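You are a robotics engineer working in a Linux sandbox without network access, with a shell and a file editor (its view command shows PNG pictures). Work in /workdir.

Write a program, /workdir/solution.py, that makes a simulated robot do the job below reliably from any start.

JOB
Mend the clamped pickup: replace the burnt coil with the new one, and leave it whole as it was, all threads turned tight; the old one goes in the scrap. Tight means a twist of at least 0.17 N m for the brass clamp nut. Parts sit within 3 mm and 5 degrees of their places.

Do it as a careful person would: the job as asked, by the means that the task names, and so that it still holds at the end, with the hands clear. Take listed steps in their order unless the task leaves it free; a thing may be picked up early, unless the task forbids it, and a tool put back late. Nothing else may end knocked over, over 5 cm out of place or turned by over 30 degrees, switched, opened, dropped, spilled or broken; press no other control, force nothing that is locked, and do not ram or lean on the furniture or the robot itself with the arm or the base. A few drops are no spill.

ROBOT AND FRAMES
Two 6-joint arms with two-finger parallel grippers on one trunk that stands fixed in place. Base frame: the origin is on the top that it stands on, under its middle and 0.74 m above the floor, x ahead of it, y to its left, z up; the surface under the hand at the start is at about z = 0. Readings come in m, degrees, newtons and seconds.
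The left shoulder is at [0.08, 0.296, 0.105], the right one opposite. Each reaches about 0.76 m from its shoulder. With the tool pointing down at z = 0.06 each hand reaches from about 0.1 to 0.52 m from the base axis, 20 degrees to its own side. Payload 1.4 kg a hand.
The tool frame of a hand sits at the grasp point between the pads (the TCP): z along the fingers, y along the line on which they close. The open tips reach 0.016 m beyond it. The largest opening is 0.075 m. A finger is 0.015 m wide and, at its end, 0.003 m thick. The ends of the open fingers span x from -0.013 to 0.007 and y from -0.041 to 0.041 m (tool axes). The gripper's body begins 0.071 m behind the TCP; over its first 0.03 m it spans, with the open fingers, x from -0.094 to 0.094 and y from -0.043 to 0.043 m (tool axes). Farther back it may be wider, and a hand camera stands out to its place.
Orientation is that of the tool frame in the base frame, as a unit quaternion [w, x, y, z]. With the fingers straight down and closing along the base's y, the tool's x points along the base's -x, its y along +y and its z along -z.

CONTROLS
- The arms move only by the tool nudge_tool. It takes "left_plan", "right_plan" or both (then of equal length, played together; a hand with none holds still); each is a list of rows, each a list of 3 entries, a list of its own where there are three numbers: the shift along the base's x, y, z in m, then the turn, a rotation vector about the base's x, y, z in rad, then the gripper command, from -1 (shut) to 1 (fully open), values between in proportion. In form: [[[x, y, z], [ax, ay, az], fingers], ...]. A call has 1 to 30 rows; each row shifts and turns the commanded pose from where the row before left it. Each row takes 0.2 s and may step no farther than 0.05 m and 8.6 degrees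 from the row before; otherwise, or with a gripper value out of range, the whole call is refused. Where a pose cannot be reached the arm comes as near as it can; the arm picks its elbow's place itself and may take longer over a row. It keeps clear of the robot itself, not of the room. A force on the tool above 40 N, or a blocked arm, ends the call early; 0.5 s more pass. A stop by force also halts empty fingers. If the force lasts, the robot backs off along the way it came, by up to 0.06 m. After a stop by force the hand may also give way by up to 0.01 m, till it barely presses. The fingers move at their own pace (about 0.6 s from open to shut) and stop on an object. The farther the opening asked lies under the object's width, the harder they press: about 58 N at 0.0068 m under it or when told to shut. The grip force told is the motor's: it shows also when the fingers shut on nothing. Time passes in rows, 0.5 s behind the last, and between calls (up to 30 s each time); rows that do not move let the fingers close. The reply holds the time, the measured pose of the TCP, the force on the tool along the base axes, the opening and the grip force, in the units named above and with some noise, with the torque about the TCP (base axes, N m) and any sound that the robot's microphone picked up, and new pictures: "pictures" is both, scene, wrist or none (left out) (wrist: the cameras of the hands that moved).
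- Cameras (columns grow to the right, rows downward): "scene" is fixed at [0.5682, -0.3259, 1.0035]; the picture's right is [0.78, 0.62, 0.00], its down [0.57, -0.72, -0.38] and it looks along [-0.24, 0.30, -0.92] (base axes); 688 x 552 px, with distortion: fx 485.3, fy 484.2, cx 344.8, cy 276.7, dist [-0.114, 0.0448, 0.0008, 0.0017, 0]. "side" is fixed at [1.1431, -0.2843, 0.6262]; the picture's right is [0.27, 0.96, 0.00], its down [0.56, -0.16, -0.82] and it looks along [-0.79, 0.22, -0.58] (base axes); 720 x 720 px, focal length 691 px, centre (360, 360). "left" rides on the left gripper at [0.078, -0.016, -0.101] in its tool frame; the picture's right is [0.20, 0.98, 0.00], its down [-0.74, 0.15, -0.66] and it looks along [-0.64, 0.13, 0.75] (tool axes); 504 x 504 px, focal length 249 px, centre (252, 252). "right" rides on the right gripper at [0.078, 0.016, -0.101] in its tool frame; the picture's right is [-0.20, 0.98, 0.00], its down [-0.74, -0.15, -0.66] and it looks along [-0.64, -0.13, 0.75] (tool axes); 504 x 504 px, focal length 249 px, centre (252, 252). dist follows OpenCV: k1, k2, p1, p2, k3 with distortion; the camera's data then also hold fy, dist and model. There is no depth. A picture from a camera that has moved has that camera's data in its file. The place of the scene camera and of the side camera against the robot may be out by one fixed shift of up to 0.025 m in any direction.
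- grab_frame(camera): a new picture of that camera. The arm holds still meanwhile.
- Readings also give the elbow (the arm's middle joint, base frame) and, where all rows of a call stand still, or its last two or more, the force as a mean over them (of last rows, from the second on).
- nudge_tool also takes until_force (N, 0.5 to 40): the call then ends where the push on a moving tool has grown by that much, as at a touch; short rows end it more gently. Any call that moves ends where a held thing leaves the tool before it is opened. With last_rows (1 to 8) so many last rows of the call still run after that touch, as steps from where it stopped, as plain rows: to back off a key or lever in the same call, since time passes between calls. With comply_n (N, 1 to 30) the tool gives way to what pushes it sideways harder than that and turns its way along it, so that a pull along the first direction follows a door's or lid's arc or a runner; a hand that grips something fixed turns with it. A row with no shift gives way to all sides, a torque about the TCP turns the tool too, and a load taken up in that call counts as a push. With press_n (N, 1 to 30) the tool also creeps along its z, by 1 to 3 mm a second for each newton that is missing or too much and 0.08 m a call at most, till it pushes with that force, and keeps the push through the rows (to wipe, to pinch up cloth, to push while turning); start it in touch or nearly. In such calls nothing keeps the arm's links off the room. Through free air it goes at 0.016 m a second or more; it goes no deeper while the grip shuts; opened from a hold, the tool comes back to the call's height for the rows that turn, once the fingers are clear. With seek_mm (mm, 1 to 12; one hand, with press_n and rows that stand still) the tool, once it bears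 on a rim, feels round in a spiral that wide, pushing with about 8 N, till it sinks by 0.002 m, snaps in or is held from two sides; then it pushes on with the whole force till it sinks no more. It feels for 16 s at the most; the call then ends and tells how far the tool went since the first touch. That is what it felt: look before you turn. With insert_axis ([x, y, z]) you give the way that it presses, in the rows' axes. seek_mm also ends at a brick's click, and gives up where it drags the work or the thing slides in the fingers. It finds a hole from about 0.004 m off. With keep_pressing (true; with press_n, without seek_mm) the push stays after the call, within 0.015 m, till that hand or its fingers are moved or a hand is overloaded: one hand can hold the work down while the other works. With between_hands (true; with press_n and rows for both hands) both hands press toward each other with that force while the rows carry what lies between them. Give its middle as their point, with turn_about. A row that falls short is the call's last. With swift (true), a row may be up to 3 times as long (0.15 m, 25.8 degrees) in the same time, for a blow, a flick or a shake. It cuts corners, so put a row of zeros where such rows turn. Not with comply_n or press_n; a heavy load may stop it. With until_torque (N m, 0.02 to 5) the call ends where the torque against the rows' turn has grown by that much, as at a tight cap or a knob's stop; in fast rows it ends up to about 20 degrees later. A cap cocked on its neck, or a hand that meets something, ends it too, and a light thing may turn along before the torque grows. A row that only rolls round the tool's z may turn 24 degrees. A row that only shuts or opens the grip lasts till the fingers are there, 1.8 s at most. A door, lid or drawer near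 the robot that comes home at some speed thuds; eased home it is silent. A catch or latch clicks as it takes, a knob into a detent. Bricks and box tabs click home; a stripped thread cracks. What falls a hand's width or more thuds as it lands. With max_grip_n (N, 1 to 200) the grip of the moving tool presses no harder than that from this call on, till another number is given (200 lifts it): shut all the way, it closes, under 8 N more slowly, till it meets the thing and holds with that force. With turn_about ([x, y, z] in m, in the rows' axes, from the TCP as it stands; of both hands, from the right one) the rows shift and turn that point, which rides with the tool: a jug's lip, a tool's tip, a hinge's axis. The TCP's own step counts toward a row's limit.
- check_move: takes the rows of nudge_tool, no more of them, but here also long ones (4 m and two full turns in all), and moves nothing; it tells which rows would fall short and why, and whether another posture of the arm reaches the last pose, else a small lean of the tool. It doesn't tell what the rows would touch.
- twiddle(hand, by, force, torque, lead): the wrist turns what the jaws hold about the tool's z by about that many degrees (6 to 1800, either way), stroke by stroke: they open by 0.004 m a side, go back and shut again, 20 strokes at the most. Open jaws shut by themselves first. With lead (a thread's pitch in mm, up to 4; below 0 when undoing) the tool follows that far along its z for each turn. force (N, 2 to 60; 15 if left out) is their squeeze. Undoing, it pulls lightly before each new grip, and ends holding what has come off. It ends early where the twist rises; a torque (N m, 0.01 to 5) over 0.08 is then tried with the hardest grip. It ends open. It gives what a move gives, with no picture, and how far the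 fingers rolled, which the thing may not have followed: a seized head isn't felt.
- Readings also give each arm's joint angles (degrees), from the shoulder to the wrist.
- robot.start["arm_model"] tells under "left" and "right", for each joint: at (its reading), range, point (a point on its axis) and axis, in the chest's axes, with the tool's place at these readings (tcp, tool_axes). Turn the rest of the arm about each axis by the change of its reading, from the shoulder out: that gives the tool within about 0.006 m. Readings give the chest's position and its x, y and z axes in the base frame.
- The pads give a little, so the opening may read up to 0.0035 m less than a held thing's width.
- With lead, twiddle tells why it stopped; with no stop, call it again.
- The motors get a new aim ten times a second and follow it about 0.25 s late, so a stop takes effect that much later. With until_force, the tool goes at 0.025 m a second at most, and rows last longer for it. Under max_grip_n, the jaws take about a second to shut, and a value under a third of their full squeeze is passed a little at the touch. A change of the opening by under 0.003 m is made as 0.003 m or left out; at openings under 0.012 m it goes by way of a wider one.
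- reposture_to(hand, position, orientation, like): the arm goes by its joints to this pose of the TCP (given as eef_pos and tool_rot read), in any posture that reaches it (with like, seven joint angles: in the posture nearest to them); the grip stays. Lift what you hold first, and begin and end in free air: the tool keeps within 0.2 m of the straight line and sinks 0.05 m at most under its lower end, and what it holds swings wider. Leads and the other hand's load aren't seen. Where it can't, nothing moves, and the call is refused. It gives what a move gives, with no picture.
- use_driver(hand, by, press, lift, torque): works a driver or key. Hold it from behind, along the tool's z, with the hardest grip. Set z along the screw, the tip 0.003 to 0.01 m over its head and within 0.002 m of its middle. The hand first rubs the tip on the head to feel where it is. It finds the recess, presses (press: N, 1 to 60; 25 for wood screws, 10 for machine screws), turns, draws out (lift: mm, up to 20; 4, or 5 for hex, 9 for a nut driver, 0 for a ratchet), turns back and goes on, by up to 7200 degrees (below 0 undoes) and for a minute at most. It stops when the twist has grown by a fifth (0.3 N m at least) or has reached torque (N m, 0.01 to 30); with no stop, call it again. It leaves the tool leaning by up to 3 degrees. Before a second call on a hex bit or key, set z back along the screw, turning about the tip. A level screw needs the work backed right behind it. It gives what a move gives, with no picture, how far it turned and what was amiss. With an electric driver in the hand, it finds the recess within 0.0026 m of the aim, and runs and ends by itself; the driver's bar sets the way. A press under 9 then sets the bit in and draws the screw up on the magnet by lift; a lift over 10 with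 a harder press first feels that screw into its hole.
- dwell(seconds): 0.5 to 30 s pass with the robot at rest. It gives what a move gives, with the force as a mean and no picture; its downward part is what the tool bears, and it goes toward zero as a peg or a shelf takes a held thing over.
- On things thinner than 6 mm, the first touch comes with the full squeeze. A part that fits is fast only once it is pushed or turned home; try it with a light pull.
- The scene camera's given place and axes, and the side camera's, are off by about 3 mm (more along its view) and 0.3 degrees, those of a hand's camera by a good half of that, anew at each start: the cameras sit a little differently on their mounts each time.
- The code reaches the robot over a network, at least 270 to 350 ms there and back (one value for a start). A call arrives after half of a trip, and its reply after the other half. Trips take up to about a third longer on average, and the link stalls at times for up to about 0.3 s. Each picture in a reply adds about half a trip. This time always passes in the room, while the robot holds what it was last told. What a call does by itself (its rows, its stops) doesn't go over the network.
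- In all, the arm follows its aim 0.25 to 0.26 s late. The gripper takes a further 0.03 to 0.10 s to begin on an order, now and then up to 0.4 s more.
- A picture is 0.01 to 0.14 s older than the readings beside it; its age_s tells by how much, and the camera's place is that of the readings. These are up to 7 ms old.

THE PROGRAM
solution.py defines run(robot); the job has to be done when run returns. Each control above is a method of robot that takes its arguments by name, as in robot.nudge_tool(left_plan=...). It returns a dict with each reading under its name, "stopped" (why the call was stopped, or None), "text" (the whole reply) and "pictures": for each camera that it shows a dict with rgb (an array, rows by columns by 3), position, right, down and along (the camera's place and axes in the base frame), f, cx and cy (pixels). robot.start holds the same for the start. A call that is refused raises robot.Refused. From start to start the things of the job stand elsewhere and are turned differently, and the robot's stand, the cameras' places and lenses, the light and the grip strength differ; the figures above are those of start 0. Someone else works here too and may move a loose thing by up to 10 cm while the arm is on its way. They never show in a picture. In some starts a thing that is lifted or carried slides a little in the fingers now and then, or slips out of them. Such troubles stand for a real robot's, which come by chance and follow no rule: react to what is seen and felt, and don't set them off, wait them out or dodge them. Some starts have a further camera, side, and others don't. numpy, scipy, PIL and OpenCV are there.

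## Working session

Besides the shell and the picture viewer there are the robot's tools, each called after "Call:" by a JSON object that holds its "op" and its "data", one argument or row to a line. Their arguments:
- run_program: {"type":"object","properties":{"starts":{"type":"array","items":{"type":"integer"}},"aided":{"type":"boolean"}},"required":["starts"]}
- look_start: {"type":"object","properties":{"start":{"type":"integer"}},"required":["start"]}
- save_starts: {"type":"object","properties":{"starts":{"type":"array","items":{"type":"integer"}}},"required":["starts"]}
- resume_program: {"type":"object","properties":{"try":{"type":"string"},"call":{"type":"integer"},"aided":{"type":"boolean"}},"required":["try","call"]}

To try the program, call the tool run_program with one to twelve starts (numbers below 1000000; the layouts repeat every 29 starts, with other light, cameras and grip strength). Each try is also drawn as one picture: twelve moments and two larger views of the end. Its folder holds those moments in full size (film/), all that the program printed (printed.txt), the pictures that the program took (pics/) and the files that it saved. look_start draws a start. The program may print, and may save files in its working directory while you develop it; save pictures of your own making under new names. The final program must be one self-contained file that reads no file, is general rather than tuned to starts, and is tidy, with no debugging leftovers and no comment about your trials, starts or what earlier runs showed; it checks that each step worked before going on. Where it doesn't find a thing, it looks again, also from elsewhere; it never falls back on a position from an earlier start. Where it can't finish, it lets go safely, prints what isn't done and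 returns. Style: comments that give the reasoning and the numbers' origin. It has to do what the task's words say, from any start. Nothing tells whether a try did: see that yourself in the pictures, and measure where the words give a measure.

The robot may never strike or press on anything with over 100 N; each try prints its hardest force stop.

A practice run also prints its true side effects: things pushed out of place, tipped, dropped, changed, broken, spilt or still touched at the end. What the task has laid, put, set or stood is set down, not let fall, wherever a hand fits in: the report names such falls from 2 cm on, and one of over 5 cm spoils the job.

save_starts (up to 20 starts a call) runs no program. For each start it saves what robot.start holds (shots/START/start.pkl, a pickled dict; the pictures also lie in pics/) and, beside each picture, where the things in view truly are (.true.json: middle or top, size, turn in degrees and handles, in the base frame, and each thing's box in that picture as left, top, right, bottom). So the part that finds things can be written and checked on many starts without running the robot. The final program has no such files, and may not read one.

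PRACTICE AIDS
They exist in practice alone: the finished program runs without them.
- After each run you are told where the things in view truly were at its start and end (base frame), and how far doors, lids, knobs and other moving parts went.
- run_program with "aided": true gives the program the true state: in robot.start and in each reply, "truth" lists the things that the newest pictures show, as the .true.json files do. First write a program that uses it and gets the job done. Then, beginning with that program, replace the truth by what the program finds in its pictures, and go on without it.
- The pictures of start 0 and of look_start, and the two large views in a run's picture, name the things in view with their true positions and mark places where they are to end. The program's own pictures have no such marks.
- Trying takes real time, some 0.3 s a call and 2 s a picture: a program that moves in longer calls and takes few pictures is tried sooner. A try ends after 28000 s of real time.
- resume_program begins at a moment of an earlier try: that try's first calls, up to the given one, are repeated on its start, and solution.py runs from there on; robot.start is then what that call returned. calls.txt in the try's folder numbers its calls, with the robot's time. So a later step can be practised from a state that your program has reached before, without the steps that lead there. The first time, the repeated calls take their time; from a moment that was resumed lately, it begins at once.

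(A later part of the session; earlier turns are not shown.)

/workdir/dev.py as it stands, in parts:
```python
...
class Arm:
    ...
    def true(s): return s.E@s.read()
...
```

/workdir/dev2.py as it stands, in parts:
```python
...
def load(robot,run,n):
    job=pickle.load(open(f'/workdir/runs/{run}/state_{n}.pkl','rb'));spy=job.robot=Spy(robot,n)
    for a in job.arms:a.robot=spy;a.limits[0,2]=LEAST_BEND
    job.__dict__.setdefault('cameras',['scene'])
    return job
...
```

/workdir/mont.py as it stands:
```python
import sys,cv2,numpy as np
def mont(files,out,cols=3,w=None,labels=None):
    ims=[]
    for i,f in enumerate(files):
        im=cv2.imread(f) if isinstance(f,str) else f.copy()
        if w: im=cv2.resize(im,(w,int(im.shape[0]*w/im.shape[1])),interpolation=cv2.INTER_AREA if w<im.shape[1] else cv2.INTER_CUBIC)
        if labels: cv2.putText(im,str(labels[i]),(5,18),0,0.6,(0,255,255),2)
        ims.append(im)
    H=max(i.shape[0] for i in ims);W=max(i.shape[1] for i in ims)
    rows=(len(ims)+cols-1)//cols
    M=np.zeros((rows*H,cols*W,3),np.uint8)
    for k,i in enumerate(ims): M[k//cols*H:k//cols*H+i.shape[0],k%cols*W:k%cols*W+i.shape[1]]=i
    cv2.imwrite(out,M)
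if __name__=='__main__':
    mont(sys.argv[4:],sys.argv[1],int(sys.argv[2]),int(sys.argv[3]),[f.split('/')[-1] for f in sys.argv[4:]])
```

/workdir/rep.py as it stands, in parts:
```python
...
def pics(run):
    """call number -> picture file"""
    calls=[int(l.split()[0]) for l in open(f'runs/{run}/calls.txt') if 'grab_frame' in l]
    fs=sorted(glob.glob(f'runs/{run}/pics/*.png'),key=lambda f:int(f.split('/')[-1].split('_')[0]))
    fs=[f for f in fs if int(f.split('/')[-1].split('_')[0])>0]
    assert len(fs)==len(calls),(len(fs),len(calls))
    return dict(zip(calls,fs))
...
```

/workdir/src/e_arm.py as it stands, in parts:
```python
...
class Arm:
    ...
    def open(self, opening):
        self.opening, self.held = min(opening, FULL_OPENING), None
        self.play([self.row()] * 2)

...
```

View /workdir/v/m.png

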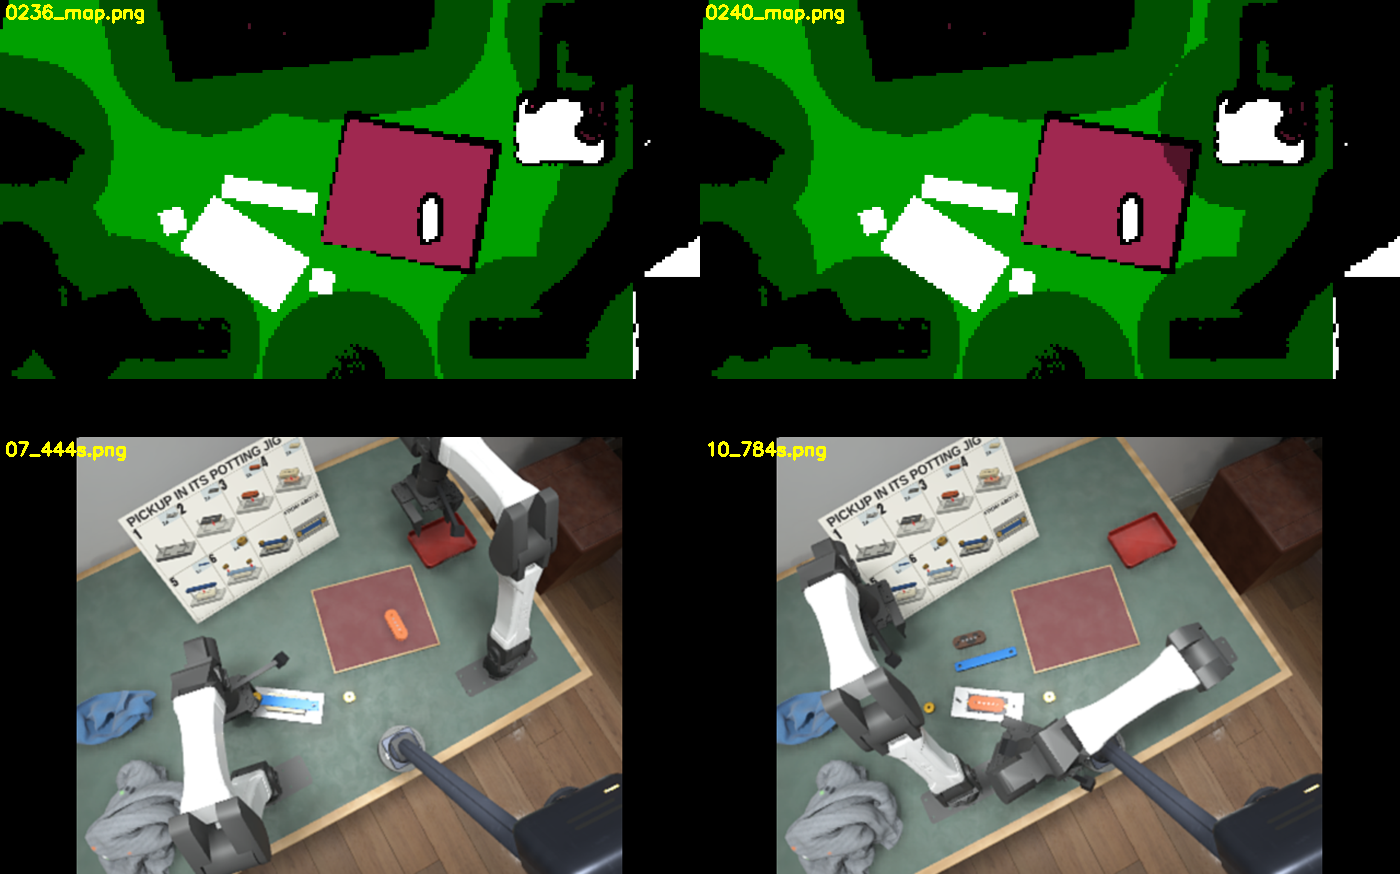

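```bash
cd /workdir && for s in 99 100; do echo == $s; grep -n -B4 -A9 "MISHAP" runs/029_start$s/log.txt | sed -E -e 's/ t=[0-9.]+//' -e 's/ M=\[[^]]*\]//' -e 's/  +/ /g' | cut -c1-250; done; grep "=== state" runs/029_start96/log.txt | cut -d' ' -f3 | tr '\n' ' '
python3 - <<'E'
import json,glob,numpy as np
for s in range(29):
    T=json.load(open(glob.glob(f'shots/{s}/pics/*scene.true.json')[0]))
    T=T if isinstance(T,list) else T.get('things',T)
    allT=[]
    for f in glob.glob(f'shots/{s}/pics/*.true.json'):
        t=json.load(open(f)); allT+=t if isinstance(t,list) else t['things']
    j=[t for t in allT if 'jig' in t['name']]
    if not j: print(s,'none');continue
    j=j[0];c=np.array(j['centre'][:2]);a=np.radians(j['yaw']);u=np.array([np.cos(a),np.sin(a)])*0.062
    d=sorted(min(np.linalg.norm(c+k*u-[0.08,y]) for y in(0.296,-0.296)) for k in(-1,1))
    print(s,np.round(d,3),end='; ')
E
```

```text
== 99
246-[225] settle<take<take_off l p=[309.4 269. 59.7] F=[2.0, -0.4, -0.5] w=0.0435 j7=63.9 el=116.0
247-[226] settle<take<take_off l p=[310.8 268.2 60.9] F=[-2.5, 0.1, -0.1] w=0.0435 j7=63.9 el=115.4
248-[227] shut<take<take_off l p=[310.7 267.8 61. ] F=[-2.1, 0.3, 0.0] w=0.0213 j7=63.9 el=115.4
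249-[228] lift<take<take_off l p=[312.4 267.5 83.8] F=[-0.1, -0.2, -1.3] w=0.0016 j7=64.0 el=110.9 stopped in row 6 (left hand): the held thing left the tool; the commanded pose is now the measured one
250: MISHAP the clamp bar slipped out of the fingers
251-[229] open<clear_hands<recover l p=[312.5 267.5 83.8] F=[0.9, -0.4, 0.3] w=0.0467 j7=64.0 el=110.9
252-[230] clear_hands<recover<attempt l p=[312.5 267.6 102.8] F=[-0.2, 0.7, -2.5] w=0.0467 j7=64.0 el=107.2
253-[232] travel<overlook<trace l p=[311.7 271.6 127.3] F=[-2.6, -0.3, -1.0] w=0.0467 j7=10.5 el=96.2
254- [233] see jig 0.69 at [321.9 268.9 0.6] yaw 67.3 tilt 0.1
255- [233] see clamp bar 1.17 at [322.6 268.4 43.8] yaw 67.3 tilt 0.2
256-[236] travel<take<fetch l p=[309.7 270.3 111.9] F=[2.4, -0.8, 1.1] w=0.0437 j7=62.0 el=105.3
257- [237] see clamp bar 1.13 at [323. 269.5 43.9] yaw 67.7 tilt 0.6
258-[238] settle<take<fetch l p=[312.7 269. 78.5] F=[0.4, -0.2, 1.3] w=0.0437 j7=63.5 el=111.2
259- [239] see clamp bar 1.15 at [323.4 269. 43.1] yaw 67.6 tilt 0.1
== 100
299-[283] shut<take<fetch r p=[ 245.8 -165.2 26.5] F=[0.2, 0.2, -0.2] w=0.0291 j7=67.1 el=128.5
300-[284] lift<take<fetch r p=[ 245.8 -164.7 40.8] F=[-0.6, -0.6, -2.3] w=0.0291 j7=67.3 el=126.1
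301- [285] held new coil 0.88 at [ 247.3 -166.5 22.8] yaw 139.5 tilt 1.4
302-[288] travel<park<fetch r p=[ 255.7 -121.2 105.8] F=[-1.9, -1.8, -1.8] w=0.0106 j7=65.7 el=106.5 stopped in row 4 (right hand): the held thing left the tool; the commanded pose is now the measured one
303: MISHAP the right hand was stopped on its way
304-[291] travel<park<recover r p=[ 267.6 -102. 53. ] F=[-0.5, -0.6, 1.0] w=0.0 j7=55.1 el=109.6
305: MISHAP the new coil slipped out of the fingers
306-[292] open<clear_hands<recover r p=[ 266.7 -101.9 52.7] F=[-0.5, 0.5, 0.8] w=0.0464 j7=54.6 el=109.6
307-[293] clear_hands<recover<attempt r p=[ 268.8 -102.4 102.8] F=[0.1, -0.3, -1.0] w=0.0464 j7=54.3 el=100.0
308-[295] travel<send_home<make_way r p=[ 399. -302.2 132.3] F=[-3.5, 0.2, -2.2] w=0.0464 j7=0.1 el=72.6
309-[296] travel<overlook<trace l p=[235.9 128. 125.4] F=[1.0, -1.4, 0.9] w=0.0522 j7=3.3 el=99.9
310- [297] see jig 0.81 at [240.2 124.2 0.2] yaw 50.9 tilt 0.0
311- [297] see new coil 0.24 at [240.5 125. 25.1] yaw 50.5 tilt 0.0
312- [297] see new coil 0.33 at [236.6 128.7 30.5] yaw 50.6 tilt 0.0
313- [297] see new coil -0.00 at [240.2 124.2 0.2] yaw 50.9 tilt 0.0
314-[299] travel<send_home<make_way l p=[398.1 297.2 135.9] F=[-5.5, -1.2, -0.6] w=0.0522 j7=0.8 el=72.0
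44 144 364 382 402 420 475 499 527 618 776 1298 1345 0 [0.158 0.207]; 1 [0.213 0.333]; 2 [0.234 0.253]; 3 [0.166 0.24 ]; 4 [0.19  0.243]; 5 [0.165 0.268]; 6 [0.159 0.18 ]; 7 [0.155 0.274]; 8 [0.178 0.23 ]; 9 [0.103 0.196]; 10 [0.173 0.193]; 11 [0.144 0.262]; 12 [0.226 0.258]; 13 [0.233 0.25 ]; 14 [0.214 0.217]; 15 [0.197 0.313]; 16 [0.091 0.207]; 17 [0.19 0.26]; 18 [0.167 0.202]; 19 [0.143 0.253]; 20 [0.092 0.179]; 21 [0.122 0.173]; 22 [0.174 0.224]; 23 [0.093 0.182]; 24 [0.148 0.224]; 25 [0.133 0.2  ]; 26 [0.188 0.214]; 27 [0.189 0.198]; 28 [0.145 0.18 ]; 
```

```bash
cd /workdir && python3 - <<'E'
import json,glob,numpy as np
for s in (9,16,20,21,23,25):
    allT=[]
    for f in glob.glob(f'shots/{s}/pics/*.true.json'):
        t=json.load(open(f)); allT+=t if isinstance(t,list) else t['things']
    j=[t for t in allT if 'jig' in t['name']][0];c=np.array(j['centre'][:2]);a=np.radians(j['yaw']);u=np.array([np.cos(a),np.sin(a)])
    S=np.array([0.08,0.296*np.sign(c[1])])
    if (c-S)@u<0:u=-u
    n=c-0.062*u-S
    print(s,c,j['yaw'],'nut',n.round(3),np.linalg.norm(n).round(3),'axis',u.round(2),'after',np.linalg.norm(n+0.04*u).round(3),'centre',np.linalg.norm(c-S).round(3),[ (t['name'],t['centre'][:2],t['yaw'],t['size'][:2]) for t in allT if 'board' in t['name']][:1])
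E
for r in 029_start96 029_start91 029_start90; do grep "sweep<unscrew" runs/$r/log.txt | sed -E 's/.*p=\[ *([-0-9.]+) +([-0-9.]+).*j7=([-0-9.]+).*/\1 \2 \3/' | awk 'NR<3{print} {a[NR]=$0} END{print a[NR-1]; print a[NR]; print NR}'; done; grep -c . runs/017_start21/log.txt;  grep "sweep<unscrew" runs/017_start21/log.txt | sed -E 's/.*p=\[ *([-0-9.]+) +([-0-9.]+).*j7=([-0-9.]+).*/\1 \2 \3/' | awk 'NR<3{print} {a[NR]=$0} END{print a[NR-1]; print a[NR]; print NR}'
```

```text
9 [0.192 0.206] -78.0 nut [ 0.099 -0.029] 0.103 axis [ 0.21 -0.98] after 0.127 centre 0.144 [('coil board', [0.239, -0.05], -86.0, [0.26, 0.22])]
16 [0.219 0.247] -38.0 nut [ 0.09  -0.011] 0.091 axis [ 0.79 -0.62] after 0.127 centre 0.147 [('coil board', [0.243, 0.0], -90.0, [0.26, 0.22])]
20 [0.175 0.21 ] -84.0 nut [ 0.089 -0.024] 0.092 axis [ 0.1  -0.99] after 0.113 centre 0.128 [('coil board', [0.302, -0.042], -93.0, [0.26, 0.22])]
21 [0.191 0.217] -99.0 nut [ 0.121 -0.018] 0.122 axis [-0.16 -0.99] after 0.128 centre 0.136 [('coil board', [0.297, -0.045], -82.0, [0.26, 0.22])]
23 [0.175 0.207] -84.0 nut [ 0.089 -0.027] 0.093 axis [ 0.1  -0.99] after 0.114 centre 0.13 [('coil board', [0.193, -0.032], -87.0, [0.26, 0.22])]
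25 [0.238 0.297] -124.0 nut [ 0.123 -0.05 ] 0.133 axis [0.56 0.83] after 0.147 centre 0.158 [('coil board', [0.305, -0.11], -96.0, [0.26, 0.22])]
204. 143. 98.0
206.2 143.7 -97.5
181.7 265.4 90.2
178.2 267.1 14.7
80
245.1 198. 95.7
247.6 192.4 -98.8
322.6 301.6 97.2
325.6 301.9 -102.5
48
243. 302.9 91.5
253.6 295.4 -97.6
278.8 423.7 95.6
285.8 423.8 -103.2
48
980
186.3 166.3 97.6
197.4 170.2 -97.3
194.2 278.1 92.7
198.9 291.8 -94.9
48
```

```bash
cd /workdir && grep -h "truth" runs/018_*/log.txt runs/02[01]_*/log.txt 2>/dev/null | awk '{print}' | grep -v "jig" | awk '{ for(i=1;i<=NF;i++) if ($i ~ /^[0-9]+(\.[0-9]+)?$/ && $i>20 && $(i+1) ~ /^\[/) {print; break} }' | head -20; grep -n "DROP" runs/018_*/log.txt | head -40
```

```text
      truth cream pickup cover [0.413, 0.206, 0.009] -130.0 180 [0.088, 0.038, 0.018]
      truth cream pickup cover [0.413, 0.206, 0.009] -130.0 180 [0.088, 0.038, 0.018]
      truth cream pickup cover [0.312, 0.272, 0.047] -112.0 180 [0.088, 0.038, 0.018]
      truth cream pickup cover [0.311, 0.261, 0.047] -112.0 180 [0.088, 0.038, 0.018]
      truth blue clamp bar [0.197, 0.339, 0.005] -128.0 180 [0.148, 0.022, 0.01]
      truth blue clamp bar [0.197, 0.339, 0.005] -128.0 180 [0.148, 0.022, 0.01]
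      truth brass clamp nut [0.176, 0.069, 0.012] -106.0 90 [0.025, 0.025, 0.012]
      truth brass clamp nut [0.176, 0.069, 0.012] -106.0 90 [0.025, 0.025, 0.012]
      truth brass clamp nut [0.176, 0.069, 0.012] -106.0 90 [0.025, 0.025, 0.012]
      truth cream pickup cover [0.321, 0.353, 0.017] -108.0 150 [0.088, 0.038, 0.018]
      truth cream pickup cover [0.314, 0.354, 0.019] -108.0 140 [0.088, 0.038, 0.018]
      truth burnt coil [0.267, -0.142, 0.007] 60.0 180 [0.079, 0.03, 0.013]
runs/018_start12/log.txt:120:DROP clamp nut from [253.9 150.   27. ]
runs/018_start12/log.txt:238:DROP clamp nut from [389.9 390.8  26.9]
runs/018_start12/log.txt:267:DROP clamp bar from [242.3 301.2  86.8]
runs/018_start12/log.txt:290:DROP cover from [374.3 257.4  86.5]
runs/018_start12/log.txt:321:DROP burnt coil from [284. 405.  86.]
runs/018_start12/log.txt:499:DROP cover from [324.7 282.1  71.3]
runs/018_start12/log.txt:638:DROP clamp bar from [281.8 289.8  87.7]
runs/018_start25/log.txt:123:DROP clamp nut from [134.1 195.5  26.4]
runs/018_start25/log.txt:246:DROP clamp nut from [261.6 352.3  87.5]
runs/018_start25/log.txt:286:DROP clamp bar from [220.1 319.7  86. ]
runs/018_start25/log.txt:309:DROP cover from [228.5 299.6  64.3]
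runs/018_start25/log.txt:372:DROP new coil from [163.6 -39.4  81.8]
runs/018_start25/log.txt:444:DROP cover from [300.6 226.1  63. ]
runs/018_start3/log.txt:119:DROP clamp nut from [228.8 285.   86.3]
runs/018_start3/log.txt:279:DROP clamp bar from [230.2 363.8  86.6]
runs/018_start3/log.txt:304:DROP cover from [281.1 347.8  90.5]
runs/018_start7/log.txt:119:DROP clamp nut from [ 171.5 -223.9   88.1]
runs/018_start7/log.txt:235:DROP clamp nut from [270.  -15.2  27.3]
runs/018_start7/log.txt:264:DROP clamp bar from [ 186.9 -118.9   86.6]
runs/018_start7/log.txt:319:DROP burnt coil from [ 220.4 -113.    88.1]
```

```bash
cd /workdir && grep -l "burnt coil \[0.267, -0.142" runs/*/log.txt; grep -n "see burnt\|held burnt" runs/018_start7/log.txt | head; for r in 018_start12 018_start25 018_start3 018_start7; do grep -A12 DROP runs/$r/log.txt | grep -E "DROP|truth" | grep -v jig | cut -c1-110; done
```

```text
runs/018_start7/log.txt
316:   [277] held burnt coil 0.90 at [ 186.  -119.4   37.4] yaw 40.5 tilt 0.5
330:   [287] see burnt coil 0.66 at [ 181.8 -133.4   39.2] yaw 40.8 tilt 23.6
332:   [290] see burnt coil 0.74 at [ 167.7 -138.8   51.5] yaw 41.2 tilt 18.4
334:   [292] see burnt coil 0.72 at [ 167.8 -135.4   51.2] yaw 40.8 tilt 18.3
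342:   [299] see burnt coil 0.66 at [ 181.8 -134.    39.5] yaw 40.6 tilt 23.5
344:   [302] see burnt coil 0.71 at [ 167.6 -138.6   50.3] yaw 37.9 tilt 20.0
346:   [304] see burnt coil 0.63 at [ 167.4 -136.    50.7] yaw 38.4 tilt 19.8
357:   [314] see burnt coil 0.65 at [ 183.1 -133.5   38.5] yaw 40.3 tilt 23.6
359:   [317] see burnt coil 0.71 at [ 168.5 -138.6   52.5] yaw 41.6 tilt 18.6
361:   [319] see burnt coil 0.65 at [ 167.8 -136.    52.1] yaw 41.4 tilt 18.4
DROP clamp nut from [253.9 150.   27. ]
      truth brass clamp nut [0.336, 0.328, 0.059] -112.0 0 [0.025, 0.025, 0.012]
      truth brass clamp nut [0.244, 0.154, 0.006] 130.0 0 [0.025, 0.025, 0.012]
DROP clamp nut from [389.9 390.8  26.9]
      truth brass clamp nut [0.378, 0.391, 0.006] 93.0 0 [0.025, 0.025, 0.012]
      truth brass clamp nut [0.244, 0.154, 0.006] 130.0 0 [0.025, 0.025, 0.012]
DROP clamp bar from [242.3 301.2  86.8]
      truth blue clamp bar [0.231, 0.302, 0.005] -111.0 0 [0.148, 0.022, 0.01]
      truth blue clamp bar [0.231, 0.302, 0.005] -111.0 0 [0.148, 0.022, 0.01]
DROP cover from [374.3 257.4  86.5]
      truth cream pickup cover [0.413, 0.206, 0.009] -130.0 180 [0.088, 0.038, 0.018]
DROP burnt coil from [284. 405.  86.]
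      truth new coil [0.29, 0.109, 0.013] 15.0 18 [0.079, 0.03, 0.013]
      truth burnt coil [0.27, 0.399, 0.012] -111.0 8 [0.079, 0.03, 0.013]
      truth coil board [0.295, -0.03, 0.005] -90.0 0 [0.26, 0.22, 0.009]
DROP cover from [324.7 282.1  71.3]
      truth cream pickup cover [0.312, 0.272, 0.047] -112.0 180 [0.088, 0.038, 0.018]
DROP clamp bar from [281.8 289.8  87.7]
      truth blue clamp bar [0.263, 0.297, 0.005] -105.0 0 [0.148, 0.022, 0.01]
DROP clamp nut from [134.1 195.5  26.4]
      truth brass clamp nut [0.272, 0.348, 0.059] -124.0 0 [0.025, 0.025, 0.012]
      truth brass clamp nut [0.143, 0.195, 0.006] 27.0 0 [0.025, 0.025, 0.012]
DROP clamp nut from [261.6 352.3  87.5]
      truth brass clamp nut [0.272, 0.348, 0.065] 62.0 0 [0.025, 0.025, 0.012]
      truth brass clamp nut [0.143, 0.195, 0.006] 27.0 0 [0.025, 0.025, 0.012]
DROP clamp bar from [220.1 319.7  86. ]
      truth blue clamp bar [0.197, 0.339, 0.005] -128.0 180 [0.148, 0.022, 0.01]
      truth blue clamp bar [0.197, 0.339, 0.005] -128.0 180 [0.148, 0.022, 0.01]
DROP cover from [228.5 299.6  64.3]
      truth cream pickup cover [0.238, 0.297, 0.034] -124.0 0 [0.088, 0.038, 0.018]
DROP new coil from [163.6 -39.4  81.8]
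      truth new coil [0.164, -0.036, 0.007] 71.0 0 [0.079, 0.03, 0.013]
      truth burnt coil [0.218, 0.148, 0.007] -169.0 0 [0.079, 0.03, 0.013]
      truth coil board [0.305, -0.11, 0.005] -96.0 0 [0.26, 0.22, 0.009]
DROP cover from [300.6 226.1  63. ]
      truth cream pickup cover [0.309, 0.222, 0.009] -146.0 0 [0.088, 0.038, 0.018]
DROP clamp nut from [228.8 285.   86.3]
      truth brass clamp nut [0.286, 0.419, 0.059] -109.0 0 [0.025, 0.025, 0.012]
      truth brass clamp nut [0.176, 0.069, 0.012] -106.0 90 [0.025, 0.025, 0.012]
DROP clamp bar from [230.2 363.8  86.6]
      truth blue clamp bar [0.198, 0.388, 0.005] -100.0 0 [0.148, 0.022, 0.01]
DROP cover from [281.1 347.8  90.5]
      truth cream pickup cover [0.321, 0.353, 0.017] -108.0 150 [0.088, 0.038, 0.018]
DROP clamp nut from [ 171.5 -223.9   88.1]
      truth brass clamp nut [0.188, -0.221, 0.006] -128.0 0 [0.025, 0.025, 0.012]
      truth brass clamp nut [0.246, -0.078, 0.059] 41.0 0 [0.025, 0.025, 0.012]
DROP clamp nut from [270.  -15.2  27.3]
      truth brass clamp nut [0.188, -0.221, 0.006] -128.0 0 [0.025, 0.025, 0.012]
      truth brass clamp nut [0.284, -0.013, 0.006] -132.0 0 [0.025, 0.025, 0.012]
DROP clamp bar from [ 186.9 -118.9   86.6]
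      truth blue clamp bar [0.198, -0.118, 0.048] 41.0 0 [0.148, 0.022, 0.01]
DROP burnt coil from [ 220.4 -113.    88.1]
      truth new coil [0.333, -0.003, 0.007] 120.0 0 [0.079, 0.03, 0.013]
      truth burnt coil [0.267, -0.142, 0.007] 60.0 180 [0.079, 0.03, 0.013]
      truth coil board [0.54, -0.001, 0.005] 8.0 0 [0.26, 0.22, 0.009]
```

```bash
cd /workdir && python3 - <<'E'
from rep import *
from mont import mont
P=pics('018_start7');print({k:v.split('/')[-1] for k,v in P.items() if 278<k<330})
P2=pics('018_start25');print({k:v.split('/')[-1] for k,v in P2.items() if 245<k<275})
P3=pics('018_start12');print({k:v.split('/')[-1] for k,v in P3.items() if 250<k<290})
E
grep -n "DROP" -B2 runs/018_start25/log.txt | grep -o "^[0-9]*-\[[0-9]*\]" | tr '\n' ' '; grep -n "see cover" runs/018_start12/log.txt | cut -c1-100 | head; grep -n "see clamp bar" runs/018_start25/log.txt | cut -c1-100
```

```text
{283: '323_scene.png', 287: '327_right.png', 290: '330_right.png', 292: '332_right.png', 299: '339_right.png', 302: '342_right.png', 304: '344_right.png', 314: '355_right.png', 317: '358_right.png', 319: '360_right.png', 326: '367_right.png', 329: '371_right.png'}
{248: '288_left.png', 249: '289_scene.png', 255: '295_scene.png', 259: '299_left.png', 262: '302_left.png', 264: '304_left.png', 268: '308_left.png', 269: '309_scene.png', 274: '314_scene.png'}
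{253: '293_scene.png', 257: '297_left.png', 261: '301_right.png', 262: '302_scene.png', 263: '303_side.png', 268: '308_left.png', 271: '311_left.png', 273: '313_left.png', 277: '317_left.png', 278: '318_scene.png', 283: '323_scene.png', 287: '327_left.png', 288: '328_scene.png'}
121-[111] 122-[113] 245-[215] 284-[250] 285-[252] 308-[271] 371-[335] 443-[396] 299:   [257] see cover 0.62 at [311.5 270.5  31.1] yaw 67.9 tilt 29.0
302:   [261] see cover 0.00 at [310.8 270.1  37.5] yaw 67.0 tilt 30.1
487:   [391] see cover 0.77 at [423.9 203.3   1.1] yaw 50.1 tilt 0.2
489:   [393] see cover 0.70 at [423.9 202.9   0.7] yaw 50.1 tilt 0.1
508:   [409] see cover 0.80 at [322.2 269.2  37.9] yaw 67.1 tilt 0.6
510:   [412] see cover 0.62 at [323.2 270.3  37.1] yaw 67.3 tilt 0.1
512:   [414] see cover 0.67 at [323.3 269.2  37. ] yaw 67.3 tilt 0.2
295:   [259] see clamp bar 1.14 at [188.3 340.5   5.8] yaw 51.2 tilt 7.0
490:   [433] see clamp bar 1.06 at [188.  340.2   4.8] yaw 51.6 tilt 6.8
492:   [435] see clamp bar 1.20 at [187.8 341.6   1.7] yaw 51.7 tilt 0.3
501:   [443] see clamp bar 0.83 at [161.1 335.5  36.7] yaw 51.3 tilt 28.4
```

```bash
cd /workdir && python3 - <<'E'
from rep import *
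from mont import mont
P=pics('018_start7');P2=pics('018_start25');P3=pics('018_start12')
fs=[P[287],P[277],P2[435],P3[393],P3[409],P3[257]]
mont([cv2.imread(f)[:360] for f in fs],'v/m.png',3,640,['flipped burnt','upright burnt','flipped bar','flipped cover','cover flipped on coil','phantom'])
E
```

```text
(no output)
```

View /workdir/v/m.png

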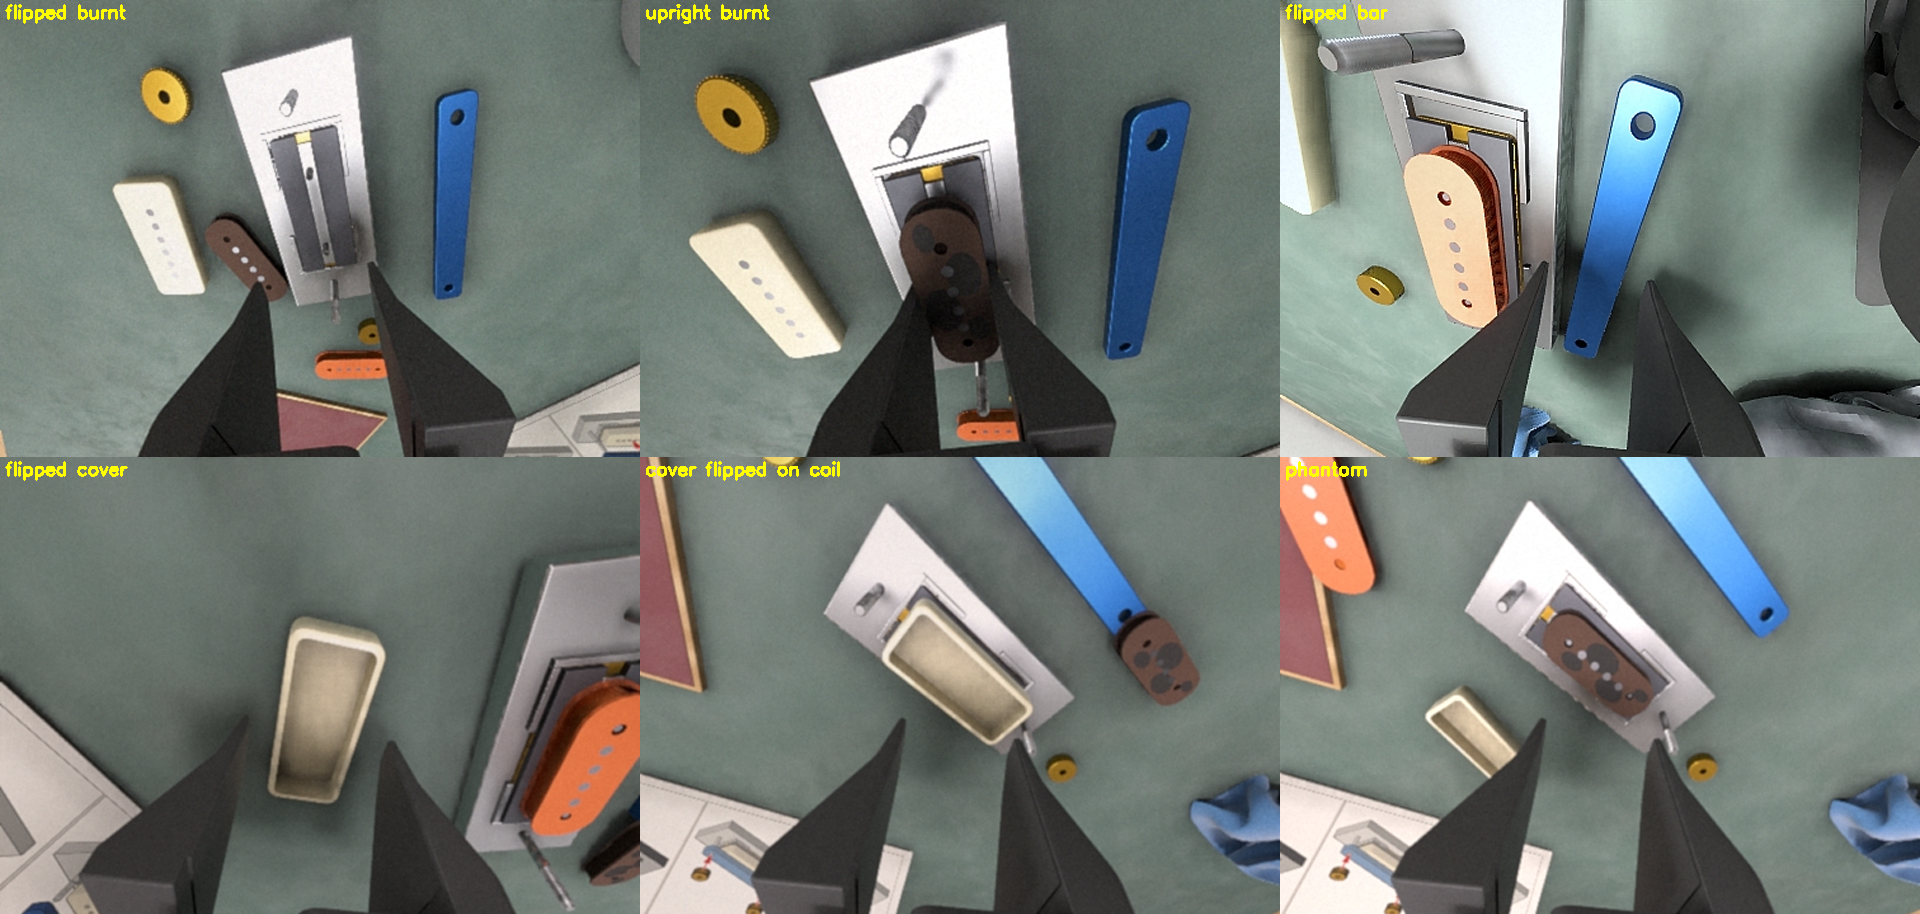

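```bash
cd /workdir && python3 - <<'E'
from dev2 import *
D=pickle.load(open('faces.pkl','rb'))
for k,L in D.items(): print(k,len(L))
for thr in (0.18,0.22,0.26):
  for li in (0.8,1.1):
    f=lambda r,b,l:(r>thr)&(r<0.7)&(abs(b+0.02)<0.15)&(l<li)
    print(thr,li,{k:(np.percentile([f(*x[2]).mean() for x in L],[0,5,50,95,100])*100).round().astype(int).tolist() for k,L in D.items() if k in('burnt coil','seat5','seat6','seat7')})
E
sed -n 1,3p runs/018_start7/calls.txt | cut -c1-200
```

```text
clamp nut 91
clamp bar 56
cover 56
burnt coil 75
new coil 65
seat5 26
seat6 14
seat7 14
0.18 0.8 {'burnt coil': [0, 51, 71, 77, 83], 'seat5': [1, 15, 68, 73, 76], 'seat6': [0, 0, 1, 3, 6], 'seat7': [0, 0, 0, 8, 17]}
0.18 1.1 {'burnt coil': [0, 66, 71, 78, 83], 'seat5': [3, 20, 70, 74, 76], 'seat6': [0, 0, 4, 7, 7], 'seat7': [0, 0, 0, 14, 28]}
0.22 0.8 {'burnt coil': [0, 46, 65, 69, 69], 'seat5': [1, 14, 64, 67, 67], 'seat6': [0, 0, 1, 3, 6], 'seat7': [0, 0, 0, 0, 0]}
0.22 1.1 {'burnt coil': [0, 63, 66, 69, 74], 'seat5': [3, 18, 65, 67, 67], 'seat6': [0, 0, 3, 7, 7], 'seat7': [0, 0, 0, 0, 0]}
0.26 0.8 {'burnt coil': [0, 42, 60, 65, 66], 'seat5': [1, 12, 59, 63, 63], 'seat6': [0, 0, 1, 3, 4], 'seat7': [0, 0, 0, 0, 0]}
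0.26 1.1 {'burnt coil': [0, 58, 61, 65, 67], 'seat5': [2, 16, 60, 63, 63], 'seat6': [0, 0, 3, 5, 6], 'seat7': [0, 0, 0, 0, 0]}
1 0.2 s grab_frame
2 2.2 s check_move
3 5.8 s nudge_tool
```

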